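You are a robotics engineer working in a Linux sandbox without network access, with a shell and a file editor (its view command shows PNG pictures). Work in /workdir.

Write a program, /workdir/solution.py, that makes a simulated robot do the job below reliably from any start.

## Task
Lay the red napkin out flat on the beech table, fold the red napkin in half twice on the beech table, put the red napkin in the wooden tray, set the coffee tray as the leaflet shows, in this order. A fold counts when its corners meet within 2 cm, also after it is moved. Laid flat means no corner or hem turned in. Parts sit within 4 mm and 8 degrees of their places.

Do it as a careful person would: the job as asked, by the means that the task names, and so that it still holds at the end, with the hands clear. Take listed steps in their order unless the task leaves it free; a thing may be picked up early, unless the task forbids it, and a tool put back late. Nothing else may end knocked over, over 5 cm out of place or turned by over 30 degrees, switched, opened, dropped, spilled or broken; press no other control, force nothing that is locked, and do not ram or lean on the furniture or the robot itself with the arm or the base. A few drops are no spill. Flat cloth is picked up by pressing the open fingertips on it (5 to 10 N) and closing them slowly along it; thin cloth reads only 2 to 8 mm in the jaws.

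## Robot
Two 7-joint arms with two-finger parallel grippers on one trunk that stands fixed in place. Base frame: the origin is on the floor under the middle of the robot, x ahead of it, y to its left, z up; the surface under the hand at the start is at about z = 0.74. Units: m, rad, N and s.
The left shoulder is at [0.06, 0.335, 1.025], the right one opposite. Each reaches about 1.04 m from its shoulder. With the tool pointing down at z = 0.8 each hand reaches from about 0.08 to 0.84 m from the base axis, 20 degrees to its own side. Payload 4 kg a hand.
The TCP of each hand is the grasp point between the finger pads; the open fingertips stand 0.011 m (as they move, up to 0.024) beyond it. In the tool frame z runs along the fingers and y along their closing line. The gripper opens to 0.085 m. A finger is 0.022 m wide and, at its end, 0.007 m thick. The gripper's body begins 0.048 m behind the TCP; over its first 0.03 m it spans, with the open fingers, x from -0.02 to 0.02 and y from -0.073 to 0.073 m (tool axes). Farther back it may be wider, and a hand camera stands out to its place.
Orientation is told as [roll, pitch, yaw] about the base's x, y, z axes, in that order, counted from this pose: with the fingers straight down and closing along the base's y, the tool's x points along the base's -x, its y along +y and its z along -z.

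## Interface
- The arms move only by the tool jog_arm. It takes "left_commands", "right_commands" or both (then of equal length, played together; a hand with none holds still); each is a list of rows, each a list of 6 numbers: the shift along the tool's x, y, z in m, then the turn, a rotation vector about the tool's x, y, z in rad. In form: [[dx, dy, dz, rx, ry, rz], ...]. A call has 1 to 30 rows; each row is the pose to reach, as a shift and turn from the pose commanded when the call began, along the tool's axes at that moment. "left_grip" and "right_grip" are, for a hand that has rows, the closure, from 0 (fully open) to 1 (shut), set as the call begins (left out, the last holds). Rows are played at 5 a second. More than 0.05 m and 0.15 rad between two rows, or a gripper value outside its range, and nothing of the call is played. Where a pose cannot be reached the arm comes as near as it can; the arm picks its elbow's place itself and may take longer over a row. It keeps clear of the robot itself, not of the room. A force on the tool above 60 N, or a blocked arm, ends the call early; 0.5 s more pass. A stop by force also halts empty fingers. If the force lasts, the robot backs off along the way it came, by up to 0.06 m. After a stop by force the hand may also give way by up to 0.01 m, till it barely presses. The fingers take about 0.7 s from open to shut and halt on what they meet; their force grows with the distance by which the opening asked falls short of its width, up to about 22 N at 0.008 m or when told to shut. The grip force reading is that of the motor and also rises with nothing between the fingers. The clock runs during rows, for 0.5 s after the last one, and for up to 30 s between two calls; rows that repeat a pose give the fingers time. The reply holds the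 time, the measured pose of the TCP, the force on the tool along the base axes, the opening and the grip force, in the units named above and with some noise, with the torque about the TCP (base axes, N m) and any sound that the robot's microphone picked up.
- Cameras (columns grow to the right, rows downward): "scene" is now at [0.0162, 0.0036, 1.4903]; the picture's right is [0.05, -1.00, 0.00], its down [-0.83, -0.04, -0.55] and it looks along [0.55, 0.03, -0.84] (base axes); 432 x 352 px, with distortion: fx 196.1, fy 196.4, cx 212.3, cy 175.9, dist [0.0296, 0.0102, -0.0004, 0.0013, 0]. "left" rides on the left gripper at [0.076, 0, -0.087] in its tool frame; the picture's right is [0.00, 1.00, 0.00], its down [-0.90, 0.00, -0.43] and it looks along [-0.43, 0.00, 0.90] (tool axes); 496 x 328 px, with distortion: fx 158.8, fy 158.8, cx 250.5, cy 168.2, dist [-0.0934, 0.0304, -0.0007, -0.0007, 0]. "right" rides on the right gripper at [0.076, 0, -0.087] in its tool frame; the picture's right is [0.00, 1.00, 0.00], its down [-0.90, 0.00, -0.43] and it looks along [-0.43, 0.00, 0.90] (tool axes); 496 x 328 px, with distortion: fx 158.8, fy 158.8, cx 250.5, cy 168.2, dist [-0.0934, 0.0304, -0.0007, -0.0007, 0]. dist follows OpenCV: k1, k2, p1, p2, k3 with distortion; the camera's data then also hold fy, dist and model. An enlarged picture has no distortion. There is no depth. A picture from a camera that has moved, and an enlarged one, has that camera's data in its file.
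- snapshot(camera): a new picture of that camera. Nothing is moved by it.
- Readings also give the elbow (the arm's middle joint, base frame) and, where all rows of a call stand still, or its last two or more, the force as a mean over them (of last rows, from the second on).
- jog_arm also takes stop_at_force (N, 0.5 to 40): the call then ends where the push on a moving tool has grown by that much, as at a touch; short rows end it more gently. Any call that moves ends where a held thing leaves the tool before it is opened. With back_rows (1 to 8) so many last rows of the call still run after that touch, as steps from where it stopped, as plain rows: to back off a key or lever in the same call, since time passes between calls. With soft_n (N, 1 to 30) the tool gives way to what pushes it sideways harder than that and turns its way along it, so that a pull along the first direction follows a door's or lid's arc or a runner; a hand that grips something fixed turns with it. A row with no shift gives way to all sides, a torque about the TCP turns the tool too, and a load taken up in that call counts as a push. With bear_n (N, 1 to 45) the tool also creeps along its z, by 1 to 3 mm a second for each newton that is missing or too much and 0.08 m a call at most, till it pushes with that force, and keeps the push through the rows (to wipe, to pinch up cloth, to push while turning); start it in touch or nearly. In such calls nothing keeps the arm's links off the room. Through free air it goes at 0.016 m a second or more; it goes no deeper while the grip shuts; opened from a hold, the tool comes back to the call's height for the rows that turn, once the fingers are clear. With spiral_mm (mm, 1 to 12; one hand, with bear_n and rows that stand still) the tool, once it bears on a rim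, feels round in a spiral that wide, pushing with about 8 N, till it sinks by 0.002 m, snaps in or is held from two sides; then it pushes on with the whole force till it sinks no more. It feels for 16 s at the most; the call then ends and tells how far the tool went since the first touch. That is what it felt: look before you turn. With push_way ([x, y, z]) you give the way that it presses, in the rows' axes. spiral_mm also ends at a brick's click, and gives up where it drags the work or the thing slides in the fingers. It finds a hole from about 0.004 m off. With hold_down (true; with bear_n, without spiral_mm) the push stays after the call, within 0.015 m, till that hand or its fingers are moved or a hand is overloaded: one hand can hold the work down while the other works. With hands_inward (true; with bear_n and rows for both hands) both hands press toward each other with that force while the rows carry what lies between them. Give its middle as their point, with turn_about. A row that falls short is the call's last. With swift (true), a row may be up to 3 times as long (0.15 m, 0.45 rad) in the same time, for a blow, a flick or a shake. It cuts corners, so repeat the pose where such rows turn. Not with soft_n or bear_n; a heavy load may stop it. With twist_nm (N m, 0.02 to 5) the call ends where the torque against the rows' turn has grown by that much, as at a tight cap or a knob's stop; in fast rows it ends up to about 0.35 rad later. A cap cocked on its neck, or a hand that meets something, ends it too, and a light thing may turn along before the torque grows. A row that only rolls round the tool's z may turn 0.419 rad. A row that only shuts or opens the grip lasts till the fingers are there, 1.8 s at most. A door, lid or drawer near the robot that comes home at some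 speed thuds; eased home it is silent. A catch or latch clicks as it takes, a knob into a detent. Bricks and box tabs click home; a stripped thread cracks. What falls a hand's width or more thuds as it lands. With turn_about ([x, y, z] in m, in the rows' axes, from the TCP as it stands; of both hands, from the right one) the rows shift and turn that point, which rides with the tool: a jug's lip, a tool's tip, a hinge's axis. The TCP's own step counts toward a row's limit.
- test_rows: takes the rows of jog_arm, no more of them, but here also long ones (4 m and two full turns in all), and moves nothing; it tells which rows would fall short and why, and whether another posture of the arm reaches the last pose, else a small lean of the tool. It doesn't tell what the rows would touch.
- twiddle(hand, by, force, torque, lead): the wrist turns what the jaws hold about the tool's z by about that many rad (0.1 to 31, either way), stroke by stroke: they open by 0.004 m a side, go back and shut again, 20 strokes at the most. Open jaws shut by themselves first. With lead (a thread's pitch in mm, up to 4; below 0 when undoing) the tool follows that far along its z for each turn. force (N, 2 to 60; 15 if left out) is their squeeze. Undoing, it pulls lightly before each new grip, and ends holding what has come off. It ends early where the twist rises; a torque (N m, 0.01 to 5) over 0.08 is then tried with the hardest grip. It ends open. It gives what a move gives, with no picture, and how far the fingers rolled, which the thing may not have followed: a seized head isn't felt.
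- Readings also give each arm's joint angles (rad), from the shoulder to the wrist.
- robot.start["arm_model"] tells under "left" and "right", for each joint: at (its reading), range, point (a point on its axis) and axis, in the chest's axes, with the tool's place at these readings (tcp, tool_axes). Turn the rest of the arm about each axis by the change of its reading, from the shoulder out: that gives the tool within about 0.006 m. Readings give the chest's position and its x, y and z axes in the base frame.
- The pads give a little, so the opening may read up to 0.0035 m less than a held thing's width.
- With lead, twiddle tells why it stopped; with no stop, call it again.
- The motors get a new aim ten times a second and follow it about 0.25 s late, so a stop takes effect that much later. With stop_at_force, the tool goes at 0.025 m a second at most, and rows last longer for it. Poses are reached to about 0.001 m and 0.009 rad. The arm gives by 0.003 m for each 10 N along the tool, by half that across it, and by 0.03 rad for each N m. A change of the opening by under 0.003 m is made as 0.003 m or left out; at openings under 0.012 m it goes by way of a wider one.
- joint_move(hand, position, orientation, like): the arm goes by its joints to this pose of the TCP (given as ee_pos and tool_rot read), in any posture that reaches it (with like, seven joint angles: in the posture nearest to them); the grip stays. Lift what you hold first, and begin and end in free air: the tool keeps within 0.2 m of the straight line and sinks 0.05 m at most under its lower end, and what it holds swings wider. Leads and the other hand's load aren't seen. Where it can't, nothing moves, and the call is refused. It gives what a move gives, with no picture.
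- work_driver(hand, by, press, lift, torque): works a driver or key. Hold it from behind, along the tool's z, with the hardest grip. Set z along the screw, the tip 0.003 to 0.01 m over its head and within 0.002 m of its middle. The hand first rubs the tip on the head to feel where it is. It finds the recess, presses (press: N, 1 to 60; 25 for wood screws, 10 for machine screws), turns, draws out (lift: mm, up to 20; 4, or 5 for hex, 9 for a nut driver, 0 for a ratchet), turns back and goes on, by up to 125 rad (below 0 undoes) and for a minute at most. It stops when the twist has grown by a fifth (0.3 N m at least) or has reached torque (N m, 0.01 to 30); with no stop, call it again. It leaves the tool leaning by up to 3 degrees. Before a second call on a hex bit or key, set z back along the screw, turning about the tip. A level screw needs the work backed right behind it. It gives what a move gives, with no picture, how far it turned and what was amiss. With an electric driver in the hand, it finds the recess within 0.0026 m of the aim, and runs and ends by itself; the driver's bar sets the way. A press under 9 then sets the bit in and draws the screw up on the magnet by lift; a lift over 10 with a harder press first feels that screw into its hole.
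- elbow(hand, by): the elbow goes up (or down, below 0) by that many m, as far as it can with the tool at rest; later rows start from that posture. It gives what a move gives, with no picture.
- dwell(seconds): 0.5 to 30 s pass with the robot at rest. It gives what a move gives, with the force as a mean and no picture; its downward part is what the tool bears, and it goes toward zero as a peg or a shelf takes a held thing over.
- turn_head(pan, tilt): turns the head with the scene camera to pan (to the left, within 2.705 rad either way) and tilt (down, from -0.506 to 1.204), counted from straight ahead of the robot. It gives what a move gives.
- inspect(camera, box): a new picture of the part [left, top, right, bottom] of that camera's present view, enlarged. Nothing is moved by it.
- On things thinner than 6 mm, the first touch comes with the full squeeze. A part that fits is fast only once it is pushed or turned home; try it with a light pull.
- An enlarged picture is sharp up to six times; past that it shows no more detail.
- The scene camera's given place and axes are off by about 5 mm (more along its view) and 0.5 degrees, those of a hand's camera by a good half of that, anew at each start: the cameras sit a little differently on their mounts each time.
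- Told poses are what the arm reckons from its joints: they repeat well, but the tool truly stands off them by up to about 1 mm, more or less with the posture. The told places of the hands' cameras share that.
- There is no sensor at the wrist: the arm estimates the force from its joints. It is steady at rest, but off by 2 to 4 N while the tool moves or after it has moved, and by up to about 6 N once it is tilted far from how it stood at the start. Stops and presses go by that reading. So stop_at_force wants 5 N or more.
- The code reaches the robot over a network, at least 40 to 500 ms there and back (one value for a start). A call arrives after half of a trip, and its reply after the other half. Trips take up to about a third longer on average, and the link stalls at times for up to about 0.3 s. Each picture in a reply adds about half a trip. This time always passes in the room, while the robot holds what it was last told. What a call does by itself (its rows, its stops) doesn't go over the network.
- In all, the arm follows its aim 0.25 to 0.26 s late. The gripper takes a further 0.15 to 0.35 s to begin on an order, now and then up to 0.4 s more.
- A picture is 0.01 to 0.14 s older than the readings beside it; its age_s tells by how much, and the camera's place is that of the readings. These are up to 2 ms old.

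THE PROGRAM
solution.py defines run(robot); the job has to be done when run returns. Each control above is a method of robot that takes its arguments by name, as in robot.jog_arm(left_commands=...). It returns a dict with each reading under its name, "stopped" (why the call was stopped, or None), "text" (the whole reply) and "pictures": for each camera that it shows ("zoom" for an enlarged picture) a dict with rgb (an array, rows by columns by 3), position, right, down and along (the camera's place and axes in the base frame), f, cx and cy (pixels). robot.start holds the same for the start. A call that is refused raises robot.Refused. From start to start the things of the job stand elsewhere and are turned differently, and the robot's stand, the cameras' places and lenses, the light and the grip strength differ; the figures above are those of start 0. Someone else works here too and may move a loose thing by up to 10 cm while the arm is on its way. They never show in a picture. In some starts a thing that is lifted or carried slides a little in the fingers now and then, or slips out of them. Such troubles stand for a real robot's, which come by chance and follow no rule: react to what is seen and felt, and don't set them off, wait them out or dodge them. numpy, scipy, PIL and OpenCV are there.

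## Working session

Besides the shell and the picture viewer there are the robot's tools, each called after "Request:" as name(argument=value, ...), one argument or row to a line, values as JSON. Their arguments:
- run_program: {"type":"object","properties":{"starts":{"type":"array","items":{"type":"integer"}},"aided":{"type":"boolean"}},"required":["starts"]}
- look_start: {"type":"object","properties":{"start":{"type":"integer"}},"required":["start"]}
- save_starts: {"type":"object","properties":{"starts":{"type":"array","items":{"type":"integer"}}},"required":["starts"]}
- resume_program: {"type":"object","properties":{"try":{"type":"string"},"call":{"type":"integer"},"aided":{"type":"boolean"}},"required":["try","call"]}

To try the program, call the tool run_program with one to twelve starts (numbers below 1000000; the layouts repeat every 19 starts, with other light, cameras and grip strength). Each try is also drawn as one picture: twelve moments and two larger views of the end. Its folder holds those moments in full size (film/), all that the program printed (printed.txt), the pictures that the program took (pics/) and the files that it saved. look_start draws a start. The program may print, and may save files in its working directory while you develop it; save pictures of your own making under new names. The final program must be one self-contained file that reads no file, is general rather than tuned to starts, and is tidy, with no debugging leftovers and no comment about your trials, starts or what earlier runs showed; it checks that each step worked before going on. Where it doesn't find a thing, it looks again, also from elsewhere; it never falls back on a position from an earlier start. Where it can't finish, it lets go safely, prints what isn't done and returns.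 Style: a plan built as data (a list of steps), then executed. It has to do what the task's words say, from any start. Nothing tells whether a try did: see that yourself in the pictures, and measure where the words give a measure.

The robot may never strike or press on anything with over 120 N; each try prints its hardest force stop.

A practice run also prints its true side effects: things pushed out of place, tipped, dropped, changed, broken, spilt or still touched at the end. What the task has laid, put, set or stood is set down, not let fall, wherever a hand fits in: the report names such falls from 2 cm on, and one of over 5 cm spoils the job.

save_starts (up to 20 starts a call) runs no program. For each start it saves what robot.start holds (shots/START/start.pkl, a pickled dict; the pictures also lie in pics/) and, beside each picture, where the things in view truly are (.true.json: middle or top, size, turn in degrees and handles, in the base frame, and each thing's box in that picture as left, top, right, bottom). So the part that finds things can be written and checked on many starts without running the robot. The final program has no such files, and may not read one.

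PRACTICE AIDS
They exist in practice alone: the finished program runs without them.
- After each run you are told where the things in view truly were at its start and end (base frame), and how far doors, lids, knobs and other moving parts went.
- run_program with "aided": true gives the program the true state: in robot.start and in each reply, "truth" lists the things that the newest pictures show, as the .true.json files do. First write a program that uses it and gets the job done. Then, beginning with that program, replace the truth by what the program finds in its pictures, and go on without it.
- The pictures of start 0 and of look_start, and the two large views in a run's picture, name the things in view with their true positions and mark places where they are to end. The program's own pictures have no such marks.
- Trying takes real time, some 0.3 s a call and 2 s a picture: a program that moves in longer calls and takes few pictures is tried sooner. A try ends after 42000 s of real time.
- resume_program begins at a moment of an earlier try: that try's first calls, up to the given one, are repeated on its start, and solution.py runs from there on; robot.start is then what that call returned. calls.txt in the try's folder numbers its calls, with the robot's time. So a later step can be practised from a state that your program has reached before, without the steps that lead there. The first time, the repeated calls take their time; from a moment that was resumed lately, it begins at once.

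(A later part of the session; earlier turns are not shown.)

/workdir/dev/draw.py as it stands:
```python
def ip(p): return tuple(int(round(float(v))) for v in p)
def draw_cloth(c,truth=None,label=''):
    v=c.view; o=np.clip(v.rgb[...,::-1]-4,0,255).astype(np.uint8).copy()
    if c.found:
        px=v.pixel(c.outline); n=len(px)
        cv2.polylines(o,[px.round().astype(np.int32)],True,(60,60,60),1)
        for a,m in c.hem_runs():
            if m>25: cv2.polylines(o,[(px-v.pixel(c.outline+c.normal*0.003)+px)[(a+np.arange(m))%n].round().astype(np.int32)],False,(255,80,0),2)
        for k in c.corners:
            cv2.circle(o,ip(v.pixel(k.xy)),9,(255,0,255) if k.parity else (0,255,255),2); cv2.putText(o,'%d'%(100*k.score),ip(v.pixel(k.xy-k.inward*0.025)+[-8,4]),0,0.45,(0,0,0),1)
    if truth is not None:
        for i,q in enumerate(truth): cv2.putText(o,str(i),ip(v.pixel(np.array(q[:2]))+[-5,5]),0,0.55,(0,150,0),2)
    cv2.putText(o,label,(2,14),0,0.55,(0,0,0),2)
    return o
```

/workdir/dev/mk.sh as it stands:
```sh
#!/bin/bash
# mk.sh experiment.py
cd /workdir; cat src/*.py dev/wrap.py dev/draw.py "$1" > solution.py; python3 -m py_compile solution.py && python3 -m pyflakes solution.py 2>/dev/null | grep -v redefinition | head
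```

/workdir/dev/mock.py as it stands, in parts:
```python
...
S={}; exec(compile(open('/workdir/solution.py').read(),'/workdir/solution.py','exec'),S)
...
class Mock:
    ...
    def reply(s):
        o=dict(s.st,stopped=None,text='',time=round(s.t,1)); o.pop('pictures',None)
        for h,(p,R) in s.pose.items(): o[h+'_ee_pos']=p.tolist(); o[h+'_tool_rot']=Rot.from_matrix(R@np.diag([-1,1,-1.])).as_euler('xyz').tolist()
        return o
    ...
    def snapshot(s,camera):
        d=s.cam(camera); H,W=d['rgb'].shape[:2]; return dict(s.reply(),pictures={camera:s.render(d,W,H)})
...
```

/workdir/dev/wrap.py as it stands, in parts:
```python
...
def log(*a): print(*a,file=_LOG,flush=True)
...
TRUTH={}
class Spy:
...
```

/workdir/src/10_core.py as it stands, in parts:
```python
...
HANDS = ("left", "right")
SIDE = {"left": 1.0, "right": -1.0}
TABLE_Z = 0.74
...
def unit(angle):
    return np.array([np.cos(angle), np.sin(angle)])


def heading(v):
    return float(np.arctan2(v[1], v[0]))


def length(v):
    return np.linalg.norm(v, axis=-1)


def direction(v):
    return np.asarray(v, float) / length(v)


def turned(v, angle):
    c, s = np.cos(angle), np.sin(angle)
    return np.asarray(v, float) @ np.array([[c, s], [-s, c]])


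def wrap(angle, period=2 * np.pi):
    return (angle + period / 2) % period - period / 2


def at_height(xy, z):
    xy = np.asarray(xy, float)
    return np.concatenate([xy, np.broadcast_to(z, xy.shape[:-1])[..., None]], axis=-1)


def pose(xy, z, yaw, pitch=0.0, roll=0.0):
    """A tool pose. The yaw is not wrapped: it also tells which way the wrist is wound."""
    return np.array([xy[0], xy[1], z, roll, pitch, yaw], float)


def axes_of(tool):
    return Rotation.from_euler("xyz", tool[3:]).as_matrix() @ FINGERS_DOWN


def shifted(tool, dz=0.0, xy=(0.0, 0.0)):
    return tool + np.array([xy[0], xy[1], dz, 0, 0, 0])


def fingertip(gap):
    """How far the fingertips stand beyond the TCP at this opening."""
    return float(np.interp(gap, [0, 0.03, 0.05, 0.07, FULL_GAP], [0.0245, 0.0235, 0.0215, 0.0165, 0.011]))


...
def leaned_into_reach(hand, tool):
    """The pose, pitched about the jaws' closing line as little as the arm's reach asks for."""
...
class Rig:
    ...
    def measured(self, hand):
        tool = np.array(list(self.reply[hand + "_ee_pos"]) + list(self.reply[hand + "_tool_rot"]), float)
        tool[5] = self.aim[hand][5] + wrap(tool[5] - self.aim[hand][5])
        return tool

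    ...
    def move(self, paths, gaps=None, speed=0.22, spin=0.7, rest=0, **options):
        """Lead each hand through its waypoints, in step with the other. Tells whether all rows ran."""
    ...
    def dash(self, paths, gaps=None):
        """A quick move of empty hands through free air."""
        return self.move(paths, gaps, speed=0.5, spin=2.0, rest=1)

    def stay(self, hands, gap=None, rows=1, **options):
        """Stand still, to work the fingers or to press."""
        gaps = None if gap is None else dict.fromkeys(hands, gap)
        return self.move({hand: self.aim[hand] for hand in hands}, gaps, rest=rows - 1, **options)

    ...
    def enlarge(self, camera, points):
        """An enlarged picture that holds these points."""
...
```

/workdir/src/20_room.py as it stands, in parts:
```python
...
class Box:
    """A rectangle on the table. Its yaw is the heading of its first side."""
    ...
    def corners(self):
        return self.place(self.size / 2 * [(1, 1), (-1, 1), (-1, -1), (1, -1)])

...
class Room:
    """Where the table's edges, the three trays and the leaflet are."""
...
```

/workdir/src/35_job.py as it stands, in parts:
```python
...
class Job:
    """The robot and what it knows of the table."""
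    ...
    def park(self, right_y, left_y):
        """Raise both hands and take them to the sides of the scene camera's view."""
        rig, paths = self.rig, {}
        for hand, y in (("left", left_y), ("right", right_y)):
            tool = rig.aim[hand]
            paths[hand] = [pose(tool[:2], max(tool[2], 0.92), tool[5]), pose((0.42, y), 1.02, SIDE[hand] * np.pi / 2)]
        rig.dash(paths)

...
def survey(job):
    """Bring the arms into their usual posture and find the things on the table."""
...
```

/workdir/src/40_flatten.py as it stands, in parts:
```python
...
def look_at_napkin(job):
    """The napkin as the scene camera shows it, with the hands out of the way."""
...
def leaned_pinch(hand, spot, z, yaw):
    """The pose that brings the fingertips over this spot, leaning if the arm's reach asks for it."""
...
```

```bash
cd /workdir; cat > dev/e5.py <<'E'
SPREADS=5
def corners_true():
    return np.array(TRUTH['red napkin']['own_corners'])[:,:2]
def close_up(job,hands,tag,r=0.06):
    rig=job.rig
    for h in hands:
        P=rig.snapshot(h); cv2.imwrite('top_%s%s.png'%(tag,h[0]),P.rgb[...,::-1])
    log('TRUE',tag,TRUTH['red napkin']['own_corners'],TRUTH['red napkin']['top_z'])
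def side_view(job,tag):
    rig=job.rig; c=np.array(TRUTH['red napkin']['centre'])
    P=rig.enlarge('scene',c+0.19*np.array([(1,1,0),(1,-1,0),(-1,1,0),(-1,-1,0)])); cv2.imwrite('top_%ss.png'%tag,P.rgb[...,::-1])
    log('TRUE',tag,TRUTH['red napkin']['own_corners'],TRUTH['red napkin']['top_z'])
def pinch_at(job,spots,yaws,g,tag,force=7):
    rig=job.rig
    rig.dash({h:[leaned_pinch(h,spots[h],0.95,yaws[h]),leaned_pinch(h,spots[h],0.87,yaws[h])] for h in spots},dict.fromkeys(spots,g))
    close_up(job,spots,tag+'h')
    rig.move({h:leaned_pinch(h,spots[h],TABLE_Z+fingertip(g)+0.006,yaws[h]) for h in spots},speed=0.15)
    rig.stay(spots,rows=4,bear_n=force)
    rig.stay(spots,gap=0.0,rows=4,bear_n=force)
def tipped(xy,z,yaw,way,lean):
    """pose whose closed fingertips are at xy,z"""
    t=pose(xy,z,yaw,0,-lean*np.sign(unit(yaw+np.pi/2)@way)); t[:3]-=0.0245*axes_of(t)[:,2]; return t
def release(job,hands,way,tag):
    rig=job.rig
    rig.stay(hands,gap=0.018,rows=2)
    rig.move({h:[shifted(rig.aim[h],0.0,way*0.03),shifted(rig.aim[h],0.07,way*0.045)] for h in hands},speed=0.1)
    close_up(job,hands,tag+'r')
def folds(job):
    rig=job.rig
    job.room=room=Room(rig.snapshot('scene')); look_at_napkin(job); X=np.array([1.0,0]); F=0.205 if room.front<0.23 else 0.255
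    log('front',room.front)
    # smoothing by one hand
    C=corners_true(); u=direction(C[3]-C[0]); v=direction(C[2]-C[3]); spot=C[3]-0.014*u+0.014*v
    rig.dash({'right':[pose(spot,0.95,0),pose(spot,0.80,0)]},{'right':0.0})
    rig.move({'right':pose(spot,0.768,0)},speed=0.12); rig.stay(['right'],rows=3,bear_n=4)
    rig.move({'right':shifted(rig.aim['right'],xy=u*0.028)},speed=0.04,bear_n=4,rest=1)
    rig.move({'right':shifted(rig.aim['right'],0.06)},speed=0.15)
    look_at_napkin(job)
    # fold 1
    C=corners_true(); L=(C[1]+C[2])/2; R=(C[0]+C[3])/2; line=direction(L-R)
    spots={'left':L-0.016*line,'right':R+0.016*line}; yaws={'left':heading(line),'right':heading(line)-np.pi}
    span=length(spots['left']-spots['right']); mid=(L+R)/2
    pinch_at(job,spots,yaws,0.04,'A')
    def both(x,y,z,lean=0.0,turn=1.0):
        a=heading(line)+turn*(np.pi/2-heading(line))
        return {h:tipped(np.array([x,y])+SIDE[h]*unit(a)*span/2,z,a-(np.pi if h=='right' else 0),X,lean) for h in HANDS}
    def go(ws,**k): return rig.move({h:[w[h] for w in ws] for h in ws[0]},**k)
    go([both(*mid,0.92,0,0)],speed=0.15,rest=2); side_view(job,'A1')
    go([both(F-0.03,0.03,0.92,0.5),both(F-0.03,0.03,0.81,0.5),both(F+0.06,0.03,0.77,0.5),both(F+0.21,0.03,0.751,0.5)],speed=0.15,rest=1)
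    close_up(job,HANDS,'A2'); release(job,HANDS,X,'A'); look_at_napkin(job); side_view(job,'A3')
    # fold 2
    C=corners_true(); L=(C[1]+C[2])/2; R=(C[0]+C[3])/2; line=direction(L-R); w=turned(line,-np.pi/2)
    spot=(L+R)/2+w*0.072; yaw=heading(w)
    pinch_at(job,{'left':spot},{'left':yaw},0.045,'B')
    rig.move({'left':tipped(spot,0.93,yaw,X,0)},speed=0.15,rest=2); side_view(job,'B1')
    go([{'left':tipped(np.array(p[:2]),p[2],np.pi/2,X,0.5)} for p in ((F-0.03,0.03,0.93),(F-0.03,0.03,0.81),(F+0.06,0.03,0.775),(F+0.21,0.03,0.752))],speed=0.15,rest=1)
    close_up(job,['left'],'B2'); release(job,['left'],X,'B'); look_at_napkin(job); side_view(job,'B3')
    # carry
    C=corners_true(); spot=np.array([F+0.21+0.02-0.015,0.03]); tray=np.array(TRUTH['wooden tray']['centre'][:2]); ty=wrap(np.radians(TRUTH['wooden tray']['yaw']),np.pi/2); way=unit(ty)
    pinch_at(job,{'left':spot},{'left':np.pi/2},0.045,'C')
    rig.move({'left':[tipped(spot+(-0.03,0),0.84,np.pi/2,X,0),tipped(spot+(-0.08,0),0.94,np.pi/2,X,0)]},speed=0.15,rest=2); side_view(job,'C1')
    go([{'left':tipped(tray+way*s,z,ty+np.pi/2,way,l)} for s,z,l in ((-0.15,0.95,0.5),(-0.15,0.89,0.5),(-0.08,0.82,0.5),(0.0,0.785,0.5),(0.06,0.758,0.3))],speed=0.15,rest=1)
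    close_up(job,['left'],'C2')
    rig.stay(['left'],gap=0.018,rows=2); rig.move({'left':[shifted(rig.aim['left'],0.005,way*0.02),shifted(rig.aim['left'],0.1,way*0.04)]},speed=0.1)
    close_up(job,['left'],'C3'); job.park(-0.3,0.1); rig.snapshot('scene'); side_view(job,'C4')
def keep(job,name,P):
    _pickle.dump((P.__dict__,dict(TRUTH),job.rig.measured('right')),open('pic_%s.pkl'%name,'wb'))
def coffee_views(job):
    rig=job.rig; survey(job); room=job.room
    T=room.things['coffee tray']; K=room.things['crockery tray']; box=lambda c,r,z:[(c[0]+a*r,c[1]+b*r,z) for a in(1,-1) for b in(1,-1)]
    rig.dash({'left':pose((0.42,0.35),1.05,np.pi/2)})
    for tag,B,views in (('T',T,((0.0,0.06,0.92),(-np.pi/2,0.04,0.92),(-np.pi,0.04,0.92))),('K',K,((-np.pi,0.04,0.98),(0.0,0.04,0.98)))):
        for i,(yaw,d,z) in enumerate(views):
            rig.dash({'right':leaned_into_reach('right',pose(B.centre+d*unit(yaw),z,yaw))})
            keep(job,'%s%d'%(tag,i),rig.snapshot('right')); keep(job,'%s%dz'%(tag,i),rig.enlarge('right',at_height(Box(B.centre,B.yaw,B.size+0.04).corners(),0.76)))
    for n in ('coffee saucer','small water tumbler','brass sweet dish','lemon cologne bottle','guest cup','domed dish lid'):
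        c=TRUTH[n]['centre']; rig.dash({'right':pose(np.array(c[:2])+(0.0,0),0.88,0.0)}); rig.snapshot('right')
        keep(job,n.split()[-1],rig.enlarge('right',box(c,0.05,0.745)+box(c,0.04,c[2]*2-0.744)))
    rig.dash({'right':pose(K.centre+(-0.1,0),0.95,0.0)})
    rig.dash({'right':pose(K.centre+(-0.19,0),0.82,0.0,-0.6)}); keep(job,'side',rig.snapshot('right'))
    for n in ('coffee saucer','brass sweet dish','domed dish lid'):
        c=TRUTH[n]['centre']; keep(job,'side_'+n.split()[-1],rig.enlarge('right',box(c,0.05,0.745)+box(c,0.04,0.8)))
    rig.dash({'right':pose(K.centre+(-0.1,0),0.95,0.0)})
def run(robot):
    job=Job(Spy(robot)); log('START',_time.time())
    try:
        (folds if job.rig.reply['time']>20 else coffee_views)(job)
    except Exception: log(_tb.format_exc()); print(_tb.format_exc()[-300:])
    log('END',_time.time())
E
dev/mk.sh dev/e5.py; cat dev/mock.py | head -70
```

```text
"""kinematic mock with planar pictures: catches exceptions, row limits and reach faults"""
import sys,os,json,glob,pickle,random,numpy as np,cv2
from scipy.spatial.transform import Rotation as Rot
os.makedirs('/tmp/mock',exist_ok=True); os.chdir('/tmp/mock'); open('log.txt','w').close()
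S={}; exec(compile(open('/workdir/solution.py').read(),'/workdir/solution.py','exec'),S)
def loadp(path):
    p=json.load(open(path[:-4]+'.json')); p['rgb']=cv2.imread(path)[:,:,::-1].copy(); return p
class Refused(Exception): pass
class Mock:
    Refused=Refused
    def __init__(s,n,naps):
        s.start=pickle.load(open(f'/workdir/shots/{n}/start.pkl','rb')); s.st=dict(s.start); s.naps=naps; s.k=0
        s.T={t['name']:t for t in json.load(open(f'/workdir/shots/{n}/pics/000_scene.true.json'))['things']}
        s.v=S['TopView'](S['Picture'](s.start['pictures']['scene']),(0,-0.9),(1,0.9),0.001,0.748)
        s.bg=(s.v.rgb-4).copy(); W=s.T['wooden tray']; s.wm=S['Box'](W['centre'][:2],np.radians(W['yaw']),(0.26,0.26)).outside_by(s.v.xy)<0
        s.sprite=s.bg[s.wm]; s.wood=np.median(s.bg[(s.v.xy[...,0]>0.28)&(s.v.xy[...,0]<0.6)&(abs(s.v.xy[...,1])<0.5)],0)
        s.bg[s.wm]=s.wood; s.bg[np.linalg.norm(s.v.xy-s.T['red napkin']['centre'][:2],axis=-1)<0.15]=s.wood
        s.ws=np.zeros(2); s.hold=False; s.t=0
        s.pose={h:(np.array(s.st[h+'_ee_pos']),S['axes_of'](np.r_[0,0,0,s.st[h+'_tool_rot']])) for h in('left','right')}
    def world(s):
        im=s.bg.copy(); r,c=np.nonzero(s.wm); im[r-int(s.ws[0]*1000),c-int(s.ws[1]*1000)]=s.sprite
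        f=s.naps[s.k%len(s.naps)]; v=S['TopView'](S['Picture'](loadp(f)),(0.2,-0.2),(0.6,0.3)); c=S['Cloth'](v,v.xy[...,0]>0)
        r,q=np.nonzero(c.mask); d=(c.middle-[0.40,0.03])*1000; w=np.median(v.rgb[~c.mask],0)
        im[r+400+int(d[0]),q+600+int(d[1])]=(v.rgb[c.mask]-4)*s.wood/w
        return np.clip(im,0,255).astype(np.uint8)
    def reply(s):
        o=dict(s.st,stopped=None,text='',time=round(s.t,1)); o.pop('pictures',None)
        for h,(p,R) in s.pose.items(): o[h+'_ee_pos']=p.tolist(); o[h+'_tool_rot']=Rot.from_matrix(R@np.diag([-1,1,-1.])).as_euler('xyz').tolist()
        return o
    def jog_arm(s,**k):
        m=3 if k.get('swift') else 1
        assert not(k.get('swift') and 'bear_n' in k)
        for h in('left','right'):
            if h+'_commands' not in k: continue
            rows=np.array(k[h+'_commands']); assert 1<=len(rows)<=30; p,R=s.pose[h]; prev=np.zeros(6)
            for r in rows:
                assert np.linalg.norm(r[:3]-prev[:3])<=0.05*m,(r,prev); assert (Rot.from_rotvec(prev[3:]).inv()*Rot.from_rotvec(r[3:])).magnitude()<=0.15*m,(r,prev); prev=r
                q=p+R@r[:3]; w=q-0.31*(R@Rot.from_rotvec(r[3:]).as_matrix())[:,2]; d=np.linalg.norm(w-[0.06,0.335*S['SIDE'][h],1.025])
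                if not 0.245<d<0.72: print('reach',h,q.round(3),round(d,3))
            if h+'_grip' in k:
                g=0.085*(1-k[h+'_grip']); was=s.st[h+'_finger_gap']; s.hold=h=='left' and g==0 and was>0.045
                if g>0.02 and 0<was<0.002 and h=='left': s.k+=1
                s.st[h+'_finger_gap']=max(g,0.006 if s.hold else 0.0015)
            if s.hold and h=='left': s.ws+=(R@rows[-1,:3])[:2]
            s.pose[h]=(p+R@rows[-1,:3],R@Rot.from_rotvec(rows[-1,3:]).as_matrix())
        s.t+=len(rows)/5+0.7; return s.reply()
    def cam(s,c):
        d=dict(s.start['pictures'][c]); d['dist']=None
        if c!='scene':
            p,R=s.pose[c]; d.update(position=p+R@[.076,0,-.087],right=R@[0,1,0],down=R@[-.903,0,-.43],along=R@[-.43,0,.903])
        d['fy']=d['f']; return d
    def render(s,d,W,H):
        u,v=np.meshgrid(np.arange(W),np.arange(H)); ray=((u-d['cx'])/d['f'])[...,None]*d['right']+((v-d['cy'])/d['f'])[...,None]*d['down']+np.array(d['along'])
        X=d['position']+ray*((0.744-d['position'][2])/np.minimum(ray[...,2:],-1e-3))
        d['rgb']=S['sample'](cv2.GaussianBlur(s.world(),(0,0),0.8),s.v.pixel(X[...,:2])); return d
    def snapshot(s,camera):
        d=s.cam(camera); H,W=d['rgb'].shape[:2]; return dict(s.reply(),pictures={camera:s.render(d,W,H)})
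    def inspect(s,camera,box):
        d=s.cam(camera); H,W=d['rgb'].shape[:2]; k=min(W/(box[2]-box[0]),H/(box[3]-box[1]))
        d.update(f=d['f']*k,fy=d['f']*k,cx=(d['cx']-box[0])*k,cy=(d['cy']-box[1])*k)
        return dict(s.reply(),pictures={'zoom':s.render(d,int(k*(box[2]-box[0])),int(k*(box[3]-box[1])))})
    def turn_head(s,**k): return s.reply()
    def dwell(s,**k): return s.reply()
    def joint_move(s,hand,position,orientation,like=None):
        s.pose[hand]=(np.array(position),S['axes_of'](np.r_[0,0,0,orientation])); s.st[hand+'_joint angles']=like; return s.reply()
if __name__=='__main__':
    n=int(sys.argv[1]); naps=[sorted(glob.glob(f'/workdir/runs/{a}/pics/*_zoom.png'))[int(b)] for a,b in (x.split(':') for x in sys.argv[2:])]
    S['run'](Mock(n,naps))
```

```bash
cd /workdir; cat > dev/m.py <<'E'
import sys; sys.path.insert(0,'/workdir/dev')
import mock,glob,numpy as np
naps=[sorted(glob.glob('/workdir/runs/005_start11/pics/*_zoom.png'))[-1]]
m=mock.Mock(11,naps); m.t=float(sys.argv[1]); m.start['time']=m.t
m.T['red napkin']['own_corners']=[[0.231,-0.092,.74],[0.22,0.197,.74],[0.513,0.197,.74],[0.502,-0.093,.74]]
mock.S['TRUTH'].update(m.T); mock.S['run'](m)
E
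python3 dev/m.py 100; tail -5 /tmp/mock/log.txt | cut -c1-200; python3 dev/m.py 0; tail -3 /tmp/mock/log.txt | cut -c1-200
```

```text
#56 jog_ 6 {'swift': True} t 169.0  L [0.42, 0.1, 1.02] [0.0, 0.0, 1.57] F[0.0, 0.0, 0.0] gap 0.017999999999999995 R [0.42, -0.3, 1.02] [0.0, 0.0, -1.57] F[0.0, 0.0, 0.0] gap 0.017999999999999995
#57 snapshot scene
#58 inspect scene
TRUE C4 [[0.231, -0.092, 0.74], [0.22, 0.197, 0.74], [0.513, 0.197, 0.74], [0.502, -0.093, 0.74]] 0.803
END 1798636056.345785
reach right [ 0.329 -0.304  0.82 ] 0.111
reach right [ 0.329 -0.304  0.82 ] 0.111
#47 inspect right
#48 jog_ 3 {'swift': True} t 24.6  R [0.419, -0.305, 0.95] [0.0, 0.0, -0.0] F[0.0, 0.0, 0.0] gap 0.0853
END 1798636059.9499292
```

```bash
cd /workdir; python3 - <<'E'
s=open('dev/e5.py').read()
s=s.replace("rig.dash({'right':pose(K.centre+(-0.1,0),0.95,0.0)})\n    rig.dash({'right':pose(K.centre+(-0.19,0),0.82,0.0,-0.6)})","rig.dash({'right':pose(K.centre+(0,0.1),0.95,-np.pi/2)})\n    rig.dash({'right':pose(K.centre+(-0.02,0.19),0.83,-np.pi/2,-0.7)})")
s=s.replace("    rig.dash({'right':pose(K.centre+(-0.1,0),0.95,0.0)})\ndef run","    rig.dash({'right':pose(K.centre+(0,0.1),0.95,-np.pi/2)})\ndef run")
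open('dev/e5.py','w').write(s)
E
dev/mk.sh dev/e5.py; python3 dev/m.py 0
```

```text
(no output)
```

Request:
run_program(
  starts=[0,1,2,3,5,8,9,10,11,15,16,18],
  aided=true,
)

```text
start 0: the program ran to its end; ended at 35 s after 48 calls; force stops 0; side effects: none; picture: runs/007_start0/film.png
truly, at the start (base frame, m): red napkin middle [0.348, 0.021, 0.762], its own corners [[0.337, 0.018, 0.741], [0.433, 0.04, 0.741], [0.354, 0.007, 0.788], [0.227, 0.003, 0.741]], 21% lying open; beech table top [0.6, 0.03, 0.74], turned -90.0 degrees; wooden tray inside top [0.395, 0.237, 0.745], turned -120.0 degrees; copper coffee tray middle [0.305, -0.269, 0.745], turned -94.0 degrees; coffee saucer middle [0.54, -0.227, 0.754], turned -78.0 degrees; small water tumbler middle [0.441, -0.219, 0.78], turned -78.0 degrees; brass sweet dish middle [0.462, -0.298, 0.757], turned -78.0 degrees; lemon cologne bottle middle [0.493, -0.353, 0.784], turned -78.0 degrees; guest cup middle [0.577, -0.352, 0.772], turned -78.0 degrees; domed dish lid middle [0.486, -0.415, 0.767], turned -78.0 degrees; crockery tray middle [0.52, -0.305, 0.744], turned -78.0 degrees; wooden tray middle [0.395, 0.237, 0.754], turned -120.0 degrees; coffee tray leaflet middle [0.74, -0.052, 0.873], turned -82.0 degrees
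truly, at the end (base frame, m): red napkin middle [0.348, 0.021, 0.762], its own corners [[0.337, 0.018, 0.741], [0.433, 0.04, 0.741], [0.354, 0.007, 0.788], [0.227, 0.003, 0.741]], 21% lying open; beech table top [0.6, 0.03, 0.74], turned -90.0 degrees; wooden tray inside top [0.395, 0.237, 0.745], turned -120.0 degrees; copper coffee tray middle [0.305, -0.269, 0.745], turned -94.0 degrees; coffee saucer middle [0.54, -0.227, 0.754], turned -78.0 degrees; small water tumbler middle [0.441, -0.219, 0.78], turned -78.0 degrees; brass sweet dish middle [0.462, -0.298, 0.757], turned -78.0 degrees; lemon cologne bottle middle [0.493, -0.353, 0.784], turned -78.0 degrees; guest cup middle [0.577, -0.352, 0.772], turned -78.0 degrees; domed dish lid middle [0.486, -0.415, 0.767], turned -78.0 degrees; crockery tray middle [0.52, -0.305, 0.744], turned -78.0 degrees; coffee tray leaflet middle [0.74, -0.052, 0.873], turned -82.0 degrees; wooden tray middle [0.395, 0.237, 0.754], turned -120.0 degrees

start 1: the program ran to its end; ended at 43 s after 48 calls; force stops 0; side effects: none; picture: runs/007_start1/film.png
truly, at the start (base frame, m): red napkin middle [0.346, 0.019, 0.76], its own corners [[0.354, 0.036, 0.74], [0.446, -0.009, 0.741], [0.328, 0.013, 0.792], [0.217, 0.081, 0.741]], 25% lying open; beech table top [0.6, 0.03, 0.74], turned -90.0 degrees; wooden tray inside top [0.362, 0.293, 0.745], turned -89.0 degrees; copper coffee tray middle [0.305, -0.273, 0.745], turned -94.0 degrees; coffee saucer middle [0.54, -0.227, 0.754], turned -78.0 degrees; small water tumbler middle [0.441, -0.218, 0.78], turned -78.0 degrees; brass sweet dish middle [0.462, -0.298, 0.757], turned -78.0 degrees; lemon cologne bottle middle [0.493, -0.353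, 0.784], turned -78.0 degrees; guest cup middle [0.577, -0.352, 0.772], turned -78.0 degrees; domed dish lid middle [0.486, -0.414, 0.767], turned -78.0 degrees; crockery tray middle [0.52, -0.305, 0.744], turned -78.0 degrees; coffee tray leaflet middle [0.754, -0.041, 0.873], turned -79.0 degrees; wooden tray middle [0.362, 0.293, 0.754], turned -89.0 degrees
truly, at the end (base frame, m): red napkin middle [0.346, 0.019, 0.76], its own corners [[0.354, 0.036, 0.74], [0.446, -0.009, 0.741], [0.328, 0.013, 0.792], [0.217, 0.081, 0.741]], 25% lying open; beech table top [0.6, 0.03, 0.74], turned -90.0 degrees; wooden tray inside top [0.362, 0.293, 0.745], turned -89.0 degrees; copper coffee tray middle [0.305, -0.273, 0.745], turned -94.0 degrees; coffee saucer middle [0.54, -0.227, 0.754], turned -78.0 degrees; small water tumbler middle [0.441, -0.218, 0.78], turned -78.0 degrees; brass sweet dish middle [0.462, -0.298, 0.757], turned -78.0 degrees; lemon cologne bottle middle [0.493, -0.353, 0.784], turned -78.0 degrees; guest cup middle [0.577, -0.352, 0.772], turned -78.0 degrees; domed dish lid middle [0.486, -0.414, 0.767], turned -78.0 degrees; crockery tray middle [0.52, -0.305, 0.744], turned -78.0 degrees; coffee tray leaflet middle [0.754, -0.041, 0.873], turned -79.0 degrees; wooden tray middle [0.362, 0.293, 0.754], turned -89.0 degrees

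start 2: the program ran to its end; ended at 45 s after 48 calls; force stops 0; side effects: none; picture: runs/007_start2/film.png
truly, at the start (base frame, m): red napkin middle [0.491, -0.089, 0.761], its own corners [[0.479, -0.089, 0.74], [0.573, -0.099, 0.746], [0.446, -0.112, 0.765], [0.361, -0.079, 0.741]], 21% lying open; beech table top [0.6, -0.07, 0.74], turned -90.0 degrees; wooden tray inside top [0.385, 0.294, 0.745], turned -91.0 degrees; copper coffee tray middle [0.302, -0.441, 0.745], turned -90.0 degrees; coffee saucer middle [0.54, -0.327, 0.754], turned -78.0 degrees; small water tumbler middle [0.441, -0.319, 0.78], turned -78.0 degrees; brass sweet dish middle [0.462, -0.398, 0.757], turned -78.0 degrees; lemon cologne bottle middle [0.493, -0.453, 0.784], turned -78.0 degrees; guest cup middle [0.577, -0.452, 0.772], turned -78.0 degrees; domed dish lid middle [0.486, -0.515, 0.767], turned -78.0 degrees; crockery tray middle [0.52, -0.405, 0.744], turned -78.0 degrees; coffee tray leaflet middle [0.657, -0.023, 0.873], turned -86.0 degrees; wooden tray middle [0.385, 0.294, 0.754], turned -91.0 degrees
truly, at the end (base frame, m): red napkin middle [0.491, -0.089, 0.761], its own corners [[0.479, -0.089, 0.74], [0.573, -0.099, 0.746], [0.446, -0.112, 0.765], [0.361, -0.079, 0.741]], 21% lying open; beech table top [0.6, -0.07, 0.74], turned -90.0 degrees; wooden tray inside top [0.385, 0.294, 0.745], turned -91.0 degrees; copper coffee tray middle [0.302, -0.441, 0.745], turned -90.0 degrees; coffee saucer middle [0.54, -0.327, 0.754], turned -78.0 degrees; small water tumbler middle [0.441, -0.319, 0.78], turned -78.0 degrees; brass sweet dish middle [0.462, -0.398, 0.757], turned -78.0 degrees; lemon cologne bottle middle [0.493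, -0.453, 0.784], turned -78.0 degrees; guest cup middle [0.577, -0.452, 0.772], turned -78.0 degrees; domed dish lid middle [0.486, -0.515, 0.767], turned -78.0 degrees; crockery tray middle [0.52, -0.405, 0.744], turned -78.0 degrees; wooden tray middle [0.385, 0.294, 0.754], turned -91.0 degrees; coffee tray leaflet middle [0.657, -0.023, 0.873], turned -86.0 degrees

start 3: the program ran to its end; ended at 42 s after 48 calls; force stops 0; side effects: none; picture: runs/007_start3/film.png
truly, at the start (base frame, m): red napkin middle [0.48, -0.033, 0.764], its own corners [[0.466, -0.039, 0.741], [0.576, -0.016, 0.742], [0.507, -0.066, 0.787], [0.37, -0.054, 0.741]], 20% lying open; beech table top [0.65, -0.02, 0.74], turned -90.0 degrees; wooden tray inside top [0.512, 0.258, 0.745], turned -89.0 degrees; copper coffee tray middle [0.359, -0.357, 0.745], turned -88.0 degrees; coffee saucer middle [0.59, -0.277, 0.754], turned -78.0 degrees; small water tumbler middle [0.491, -0.269, 0.78], turned -78.0 degrees; brass sweet dish middle [0.512, -0.348, 0.757], turned -78.0 degrees; lemon cologne bottle middle [0.543, -0.403, 0.784], turned -78.0 degrees; guest cup middle [0.666, -0.424, 0.772], turned -9.0 degrees; domed dish lid middle [0.536, -0.465, 0.767], turned -78.0 degrees; wooden tray middle [0.512, 0.258, 0.754], turned -89.0 degrees; coffee tray leaflet middle [0.766, 0.015, 0.873], turned -86.0 degrees; crockery tray middle [0.57, -0.355, 0.744], turned -78.0 degrees
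truly, at the end (base frame, m): red napkin middle [0.48, -0.033, 0.764], its own corners [[0.466, -0.039, 0.741], [0.576, -0.016, 0.742], [0.507, -0.066, 0.787], [0.37, -0.054, 0.741]], 20% lying open; beech table top [0.65, -0.02, 0.74], turned -90.0 degrees; wooden tray inside top [0.512, 0.258, 0.745], turned -89.0 degrees; copper coffee tray middle [0.359, -0.357, 0.745], turned -88.0 degrees; coffee saucer middle [0.59, -0.277, 0.754], turned -78.0 degrees; small water tumbler middle [0.491, -0.269, 0.78], turned -78.0 degrees; brass sweet dish middle [0.512, -0.348, 0.757], turned -78.0 degrees; lemon cologne bottle middle [0.543, -0.403, 0.784], turned -78.0 degrees; guest cup middle [0.666, -0.424, 0.772], turned -9.0 degrees; domed dish lid middle [0.536, -0.465, 0.767], turned -78.0 degrees; crockery tray middle [0.57, -0.355, 0.744], turned -78.0 degrees; wooden tray middle [0.512, 0.258, 0.754], turned -89.0 degrees; coffee tray leaflet middle [0.766, 0.015, 0.873], turned -86.0 degrees

start 5: the program ran to its end; ended at 50 s after 49 calls; force stops 0; side effects: none; picture: runs/007_start5/film.png
truly, at the start (base frame, m): red napkin middle [0.34, -0.109, 0.754], its own corners [[0.338, -0.097, 0.741], [0.453, -0.119, 0.748], [0.37, -0.1, 0.79], [0.215, -0.046, 0.741]], 24% lying open; beech table top [0.6, -0.12, 0.74], turned -90.0 degrees; wooden tray inside top [0.387, 0.171, 0.745], turned -62.0 degrees; copper coffee tray middle [0.32, -0.45, 0.745], turned -90.0 degrees; coffee saucer middle [0.54, -0.377, 0.754], turned -78.0 degrees; small water tumbler middle [0.441, -0.368, 0.78], turned -78.0 degrees; brass sweet dish middle [0.462, -0.448, 0.757], turned -78.0 degrees; lemon cologne bottle middle [0.493, -0.503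, 0.784], turned -78.0 degrees; guest cup middle [0.605, -0.595, 0.768], turned 23.0 degrees; domed dish lid middle [0.589, -0.488, 0.767], turned 20.0 degrees; crockery tray middle [0.52, -0.455, 0.744], turned -78.0 degrees; wooden tray middle [0.387, 0.171, 0.754], turned -62.0 degrees; coffee tray leaflet middle [0.735, -0.209, 0.873], turned -82.0 degrees
truly, at the end (base frame, m): red napkin middle [0.34, -0.109, 0.754], its own corners [[0.338, -0.097, 0.741], [0.453, -0.119, 0.748], [0.37, -0.1, 0.79], [0.215, -0.046, 0.741]], 24% lying open; beech table top [0.6, -0.12, 0.74], turned -90.0 degrees; wooden tray inside top [0.387, 0.171, 0.745], turned -62.0 degrees; copper coffee tray middle [0.32, -0.45, 0.745], turned -90.0 degrees; coffee saucer middle [0.54, -0.377, 0.754], turned -78.0 degrees; small water tumbler middle [0.441, -0.368, 0.78], turned -78.0 degrees; brass sweet dish middle [0.462, -0.448, 0.757], turned -78.0 degrees; lemon cologne bottle middle [0.493, -0.503, 0.784], turned -78.0 degrees; guest cup middle [0.605, -0.595, 0.768], turned 23.0 degrees; domed dish lid middle [0.589, -0.488, 0.767], turned 20.0 degrees; crockery tray middle [0.52, -0.455, 0.744], turned -78.0 degrees; coffee tray leaflet middle [0.735, -0.209, 0.873], turned -82.0 degrees; wooden tray middle [0.387, 0.171, 0.754], turned -62.0 degrees

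start 8: the program ran to its end; ended at 52 s after 49 calls; force stops 0; side effects: none; picture: runs/007_start8/film.png
truly, at the start (base frame, m): red napkin middle [0.432, -0.078, 0.761], its own corners [[0.413, -0.092, 0.741], [0.522, -0.097, 0.742], [0.389, -0.096, 0.765], [0.337, -0.049, 0.741]], 18% lying open; beech table top [0.6, -0.07, 0.74], turned -90.0 degrees; wooden tray inside top [0.44, 0.253, 0.745], turned -85.0 degrees; copper coffee tray middle [0.292, -0.434, 0.745], turned -90.0 degrees; coffee saucer middle [0.54, -0.327, 0.754], turned -78.0 degrees; small water tumbler middle [0.441, -0.319, 0.78], turned -78.0 degrees; brass sweet dish middle [0.462, -0.398, 0.757], turned -78.0 degrees; lemon cologne bottle middle [0.493, -0.453, 0.784], turned -78.0 degrees; guest cup middle [0.622, -0.474, 0.776], turned 37.0 degrees; domed dish lid middle [0.486, -0.515, 0.767], turned -78.0 degrees; crockery tray middle [0.52, -0.405, 0.744], turned -78.0 degrees; wooden tray middle [0.44, 0.253, 0.754], turned -85.0 degrees; coffee tray leaflet middle [0.743, -0.138, 0.873], turned -102.0 degrees
truly, at the end (base frame, m): red napkin middle [0.432, -0.078, 0.761], its own corners [[0.413, -0.092, 0.741], [0.522, -0.097, 0.742], [0.389, -0.096, 0.765], [0.337, -0.049, 0.741]], 18% lying open; beech table top [0.6, -0.07, 0.74], turned -90.0 degrees; wooden tray inside top [0.44, 0.253, 0.745], turned -85.0 degrees; copper coffee tray middle [0.292, -0.434, 0.745], turned -90.0 degrees; coffee saucer middle [0.54, -0.327, 0.754], turned -78.0 degrees; small water tumbler middle [0.462, -0.34, 0.78], turned -77.0 degrees; brass sweet dish middle [0.462, -0.398, 0.757], turned -78.0 degrees; lemon cologne bottle middle [0.493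, -0.453, 0.784], turned -78.0 degrees; guest cup middle [0.622, -0.474, 0.776], turned 37.0 degrees; domed dish lid middle [0.486, -0.515, 0.767], turned -78.0 degrees; crockery tray middle [0.52, -0.405, 0.744], turned -78.0 degrees; coffee tray leaflet middle [0.743, -0.138, 0.873], turned -102.0 degrees; wooden tray middle [0.44, 0.253, 0.754], turned -85.0 degrees

start 9: the program ran to its end; ended at 51 s after 48 calls; force stops 0; side effects: none; picture: runs/007_start9/film.png
truly, at the start (base frame, m): red napkin middle [0.361, -0.025, 0.759], its own corners [[0.367, -0.006, 0.741], [0.458, -0.035, 0.741], [0.347, -0.081, 0.755], [0.223, -0.006, 0.741]], 22% lying open; beech table top [0.6, 0.03, 0.74], turned -90.0 degrees; wooden tray inside top [0.412, 0.296, 0.745], turned -55.0 degrees; copper coffee tray middle [0.307, -0.33, 0.745], turned -87.0 degrees; coffee saucer middle [0.54, -0.227, 0.754], turned -78.0 degrees; small water tumbler middle [0.441, -0.219, 0.78], turned -78.0 degrees; brass sweet dish middle [0.462, -0.298, 0.757], turned -78.0 degrees; lemon cologne bottle middle [0.493, -0.353, 0.784], turned -78.0 degrees; guest cup middle [0.701, -0.339, 0.768], turned -13.0 degrees; domed dish lid middle [0.486, -0.415, 0.767], turned -78.0 degrees; crockery tray middle [0.52, -0.305, 0.744], turned -78.0 degrees; wooden tray middle [0.412, 0.296, 0.754], turned -55.0 degrees; coffee tray leaflet middle [0.738, 0.02, 0.873], turned -94.0 degrees
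truly, at the end (base frame, m): red napkin middle [0.361, -0.025, 0.759], its own corners [[0.367, -0.006, 0.741], [0.458, -0.035, 0.741], [0.347, -0.081, 0.755], [0.223, -0.006, 0.741]], 22% lying open; beech table top [0.6, 0.03, 0.74], turned -90.0 degrees; wooden tray inside top [0.412, 0.296, 0.745], turned -55.0 degrees; copper coffee tray middle [0.307, -0.33, 0.745], turned -87.0 degrees; coffee saucer middle [0.54, -0.227, 0.754], turned -78.0 degrees; small water tumbler middle [0.441, -0.219, 0.78], turned -78.0 degrees; brass sweet dish middle [0.462, -0.298, 0.757], turned -78.0 degrees; lemon cologne bottle middle [0.493, -0.353, 0.784], turned -78.0 degrees; guest cup middle [0.701, -0.339, 0.768], turned -13.0 degrees; domed dish lid middle [0.486, -0.415, 0.767], turned -78.0 degrees; crockery tray middle [0.52, -0.305, 0.744], turned -78.0 degrees; wooden tray middle [0.412, 0.296, 0.754], turned -55.0 degrees; coffee tray leaflet middle [0.738, 0.02, 0.873], turned -94.0 degrees

start 10: the program ran to its end; ended at 53 s after 49 calls; force stops 0; side effects: none; picture: runs/007_start10/film.png
truly, at the start (base frame, m): red napkin middle [0.419, -0.043, 0.756], its own corners [[0.399, -0.043, 0.74], [0.508, -0.057, 0.741], [0.383, -0.073, 0.745], [0.303, 0.003, 0.741]], 22% lying open; beech table top [0.6, -0.07, 0.74], turned -90.0 degrees; wooden tray inside top [0.471, 0.196, 0.745], turned -92.0 degrees; copper coffee tray middle [0.301, -0.406, 0.745], turned -90.0 degrees; coffee saucer middle [0.54, -0.327, 0.754], turned -78.0 degrees; small water tumbler middle [0.441, -0.319, 0.78], turned -78.0 degrees; brass sweet dish middle [0.462, -0.398, 0.757], turned -78.0 degrees; lemon cologne bottle middle [0.493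, -0.453, 0.784], turned -78.0 degrees; guest cup middle [0.592, -0.465, 0.772], turned 113.0 degrees; domed dish lid middle [0.486, -0.515, 0.767], turned -78.0 degrees; wooden tray middle [0.471, 0.196, 0.754], turned -92.0 degrees; crockery tray middle [0.52, -0.405, 0.744], turned -78.0 degrees
truly, at the end (base frame, m): red napkin middle [0.419, -0.043, 0.756], its own corners [[0.399, -0.043, 0.74], [0.508, -0.057, 0.741], [0.383, -0.073, 0.745], [0.303, 0.003, 0.741]], 22% lying open; beech table top [0.6, -0.07, 0.74], turned -90.0 degrees; wooden tray inside top [0.471, 0.196, 0.745], turned -92.0 degrees; copper coffee tray middle [0.301, -0.406, 0.745], turned -90.0 degrees; coffee saucer middle [0.54, -0.327, 0.754], turned -78.0 degrees; small water tumbler middle [0.441, -0.319, 0.78], turned -78.0 degrees; brass sweet dish middle [0.462, -0.398, 0.757], turned -78.0 degrees; lemon cologne bottle middle [0.493, -0.453, 0.784], turned -78.0 degrees; guest cup middle [0.592, -0.465, 0.772], turned 113.0 degrees; domed dish lid middle [0.486, -0.515, 0.767], turned -78.0 degrees; crockery tray middle [0.52, -0.405, 0.744], turned -78.0 degrees; coffee tray leaflet middle [0.752, -0.107, 0.873], turned -96.0 degrees; wooden tray middle [0.471, 0.196, 0.754], turned -92.0 degrees

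start 11: the program ran to its end; ended at 35 s after 48 calls; force stops 0; side effects: none; picture: runs/007_start11/film.png
truly, at the start (base frame, m): red napkin middle [0.459, -0.019, 0.762], its own corners [[0.443, -0.025, 0.741], [0.546, -0.038, 0.741], [0.467, -0.051, 0.786], [0.35, 0.019, 0.741]], 18% lying open; beech table top [0.6, 0.03, 0.74], turned -90.0 degrees; wooden tray inside top [0.405, 0.384, 0.745], turned -89.0 degrees; copper coffee tray middle [0.302, -0.274, 0.745], turned -89.0 degrees; coffee saucer middle [0.54, -0.227, 0.754], turned -78.0 degrees; small water tumbler middle [0.441, -0.219, 0.78], turned -78.0 degrees; brass sweet dish middle [0.462, -0.298, 0.757], turned -78.0 degrees; lemon cologne bottle middle [0.493, -0.353, 0.784], turned -78.0 degrees; guest cup middle [0.609, -0.355, 0.772], turned 36.0 degrees; domed dish lid middle [0.486, -0.415, 0.767], turned -78.0 degrees; crockery tray middle [0.52, -0.305, 0.744], turned -78.0 degrees; coffee tray leaflet middle [0.675, 0.103, 0.873], turned -94.0 degrees; wooden tray middle [0.405, 0.384, 0.754], turned -89.0 degrees
truly, at the end (base frame, m): red napkin middle [0.459, -0.019, 0.762], its own corners [[0.443, -0.025, 0.741], [0.546, -0.038, 0.741], [0.467, -0.051, 0.786], [0.35, 0.019, 0.741]], 18% lying open; beech table top [0.6, 0.03, 0.74], turned -90.0 degrees; wooden tray inside top [0.405, 0.384, 0.745], turned -89.0 degrees; copper coffee tray middle [0.302, -0.274, 0.745], turned -89.0 degrees; coffee saucer middle [0.54, -0.227, 0.754], turned -78.0 degrees; small water tumbler middle [0.441, -0.219, 0.78], turned -78.0 degrees; brass sweet dish middle [0.462, -0.298, 0.757], turned -78.0 degrees; lemon cologne bottle middle [0.493,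 -0.353, 0.784], turned -78.0 degrees; guest cup middle [0.609, -0.355, 0.772], turned 36.0 degrees; domed dish lid middle [0.486, -0.415, 0.767], turned -78.0 degrees; crockery tray middle [0.52, -0.305, 0.744], turned -78.0 degrees; wooden tray middle [0.405, 0.384, 0.754], turned -89.0 degrees; coffee tray leaflet middle [0.675, 0.103, 0.873], turned -94.0 degrees

start 15: the program ran to its end; ended at 35 s after 48 calls; force stops 0; side effects: none; picture: runs/007_start15/film.png
truly, at the start (base frame, m): red napkin middle [0.353, -0.018, 0.762], its own corners [[0.359, -0.01, 0.74], [0.462, -0.035, 0.744], [0.319, -0.063, 0.777], [0.214, 0.016, 0.741]], 24% lying open; beech table top [0.6, 0.03, 0.74], turned -90.0 degrees; wooden tray inside top [0.431, 0.234, 0.745], turned -85.0 degrees; copper coffee tray middle [0.31, -0.3, 0.745], turned -90.0 degrees; coffee saucer middle [0.54, -0.227, 0.754], turned -78.0 degrees; small water tumbler middle [0.441, -0.219, 0.78], turned -78.0 degrees; brass sweet dish middle [0.462, -0.298, 0.757], turned -78.0 degrees; lemon cologne bottle middle [0.493, -0.353, 0.784], turned -78.0 degrees; guest cup middle [0.577, -0.352, 0.772], turned -78.0 degrees; domed dish lid middle [0.486, -0.415, 0.767], turned -78.0 degrees; crockery tray middle [0.52, -0.305, 0.744], turned -78.0 degrees; wooden tray middle [0.431, 0.234, 0.754], turned -85.0 degrees; coffee tray leaflet middle [0.722, 0.065, 0.873], turned -94.0 degrees
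truly, at the end (base frame, m): red napkin middle [0.353, -0.018, 0.762], its own corners [[0.359, -0.01, 0.74], [0.462, -0.035, 0.744], [0.319, -0.063, 0.777], [0.214, 0.016, 0.741]], 24% lying open; beech table top [0.6, 0.03, 0.74], turned -90.0 degrees; wooden tray inside top [0.431, 0.234, 0.745], turned -85.0 degrees; copper coffee tray middle [0.31, -0.3, 0.745], turned -90.0 degrees; coffee saucer middle [0.54, -0.227, 0.754], turned -78.0 degrees; small water tumbler middle [0.441, -0.219, 0.78], turned -78.0 degrees; brass sweet dish middle [0.462, -0.298, 0.757], turned -78.0 degrees; lemon cologne bottle middle [0.493, -0.353, 0.784], turned -78.0 degrees; guest cup middle [0.577, -0.352, 0.772], turned -78.0 degrees; domed dish lid middle [0.486, -0.415, 0.767], turned -78.0 degrees; crockery tray middle [0.52, -0.305, 0.744], turned -78.0 degrees; wooden tray middle [0.431, 0.234, 0.754], turned -85.0 degrees; coffee tray leaflet middle [0.722, 0.065, 0.873], turned -94.0 degrees

start 16: the program ran to its end; ended at 50 s after 49 calls; force stops 0; side effects: none; picture: runs/007_start16/film.png
truly, at the start (base frame, m): red napkin middle [0.426, -0.048, 0.758], its own corners [[0.416, -0.039, 0.741], [0.531, -0.052, 0.742], [0.465, -0.033, 0.767], [0.311, 0.015, 0.742]], 25% lying open; beech table top [0.65, -0.02, 0.74], turned -90.0 degrees; wooden tray inside top [0.441, 0.217, 0.745], turned -104.0 degrees; copper coffee tray middle [0.342, -0.355, 0.745], turned -91.0 degrees; coffee saucer middle [0.564, -0.243, 0.757], turned 92.0 degrees; small water tumbler middle [0.491, -0.269, 0.78], turned -78.0 degrees; brass sweet dish middle [0.512, -0.348, 0.757], turned -78.0 degrees; lemon cologne bottle middle [0.543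, -0.403, 0.784], turned -78.0 degrees; guest cup middle [0.627, -0.402, 0.772], turned -78.0 degrees; domed dish lid middle [0.536, -0.464, 0.767], turned -78.0 degrees; crockery tray middle [0.57, -0.355, 0.744], turned -78.0 degrees; wooden tray middle [0.441, 0.217, 0.754], turned -104.0 degrees; coffee tray leaflet middle [0.808, -0.052, 0.873], turned -100.0 degrees
truly, at the end (base frame, m): red napkin middle [0.426, -0.048, 0.758], its own corners [[0.416, -0.039, 0.741], [0.531, -0.052, 0.742], [0.465, -0.033, 0.767], [0.311, 0.015, 0.742]], 25% lying open; beech table top [0.65, -0.02, 0.74], turned -90.0 degrees; wooden tray inside top [0.441, 0.217, 0.745], turned -104.0 degrees; copper coffee tray middle [0.342, -0.355, 0.745], turned -91.0 degrees; coffee saucer middle [0.564, -0.243, 0.757], turned 92.0 degrees; small water tumbler middle [0.491, -0.269, 0.78], turned -78.0 degrees; brass sweet dish middle [0.512, -0.348, 0.757], turned -78.0 degrees; lemon cologne bottle middle [0.543, -0.403, 0.784], turned -78.0 degrees; guest cup middle [0.627, -0.402, 0.772], turned -78.0 degrees; domed dish lid middle [0.536, -0.464, 0.767], turned -78.0 degrees; crockery tray middle [0.57, -0.355, 0.744], turned -78.0 degrees; coffee tray leaflet middle [0.808, -0.052, 0.873], turned -100.0 degrees; wooden tray middle [0.441, 0.217, 0.754], turned -104.0 degrees

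start 18: the program ran to its end; ended at 47 s after 48 calls; force stops 0; side effects: none; picture: runs/007_start18/film.png
truly, at the start (base frame, m): red napkin middle [0.432, 0.039, 0.758], its own corners [[0.427, 0.034, 0.741], [0.537, 0.047, 0.741], [0.455, 0.009, 0.785], [0.292, 0.025, 0.741]], 23% lying open; beech table top [0.65, 0.03, 0.74], turned -90.0 degrees; wooden tray inside top [0.428, 0.29, 0.745], turned -102.0 degrees; copper coffee tray middle [0.35, -0.285, 0.745], turned -92.0 degrees; coffee saucer middle [0.59, -0.227, 0.754], turned -78.0 degrees; small water tumbler middle [0.491, -0.219, 0.78], turned -78.0 degrees; brass sweet dish middle [0.512, -0.298, 0.757], turned -78.0 degrees; lemon cologne bottle middle [0.543, -0.353, 0.784], turned -78.0 degrees; guest cup middle [0.627, -0.352, 0.772], turned -78.0 degrees; domed dish lid middle [0.536, -0.415, 0.767], turned -78.0 degrees; wooden tray middle [0.428, 0.29, 0.754], turned -102.0 degrees; crockery tray middle [0.57, -0.305, 0.744], turned -78.0 degrees; coffee tray leaflet middle [0.775, 0.031, 0.873], turned -89.0 degrees
truly, at the end (base frame, m): red napkin middle [0.432, 0.039, 0.758], its own corners [[0.427, 0.034, 0.741], [0.537, 0.047, 0.741], [0.455, 0.009, 0.785], [0.292, 0.025, 0.741]], 23% lying open; beech table top [0.65, 0.03, 0.74], turned -90.0 degrees; wooden tray inside top [0.428, 0.29, 0.745], turned -102.0 degrees; copper coffee tray middle [0.35, -0.285, 0.745], turned -92.0 degrees; coffee saucer middle [0.59, -0.227, 0.754], turned -78.0 degrees; small water tumbler middle [0.491, -0.219, 0.78], turned -78.0 degrees; brass sweet dish middle [0.512, -0.298, 0.757], turned -78.0 degrees; lemon cologne bottle middle [0.543, -0.353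, 0.784], turned -78.0 degrees; guest cup middle [0.627, -0.352, 0.772], turned -78.0 degrees; domed dish lid middle [0.536, -0.415, 0.767], turned -78.0 degrees; crockery tray middle [0.57, -0.305, 0.744], turned -78.0 degrees; wooden tray middle [0.428, 0.29, 0.754], turned -102.0 degrees; coffee tray leaflet middle [0.775, 0.031, 0.873], turned -89.0 degrees
```

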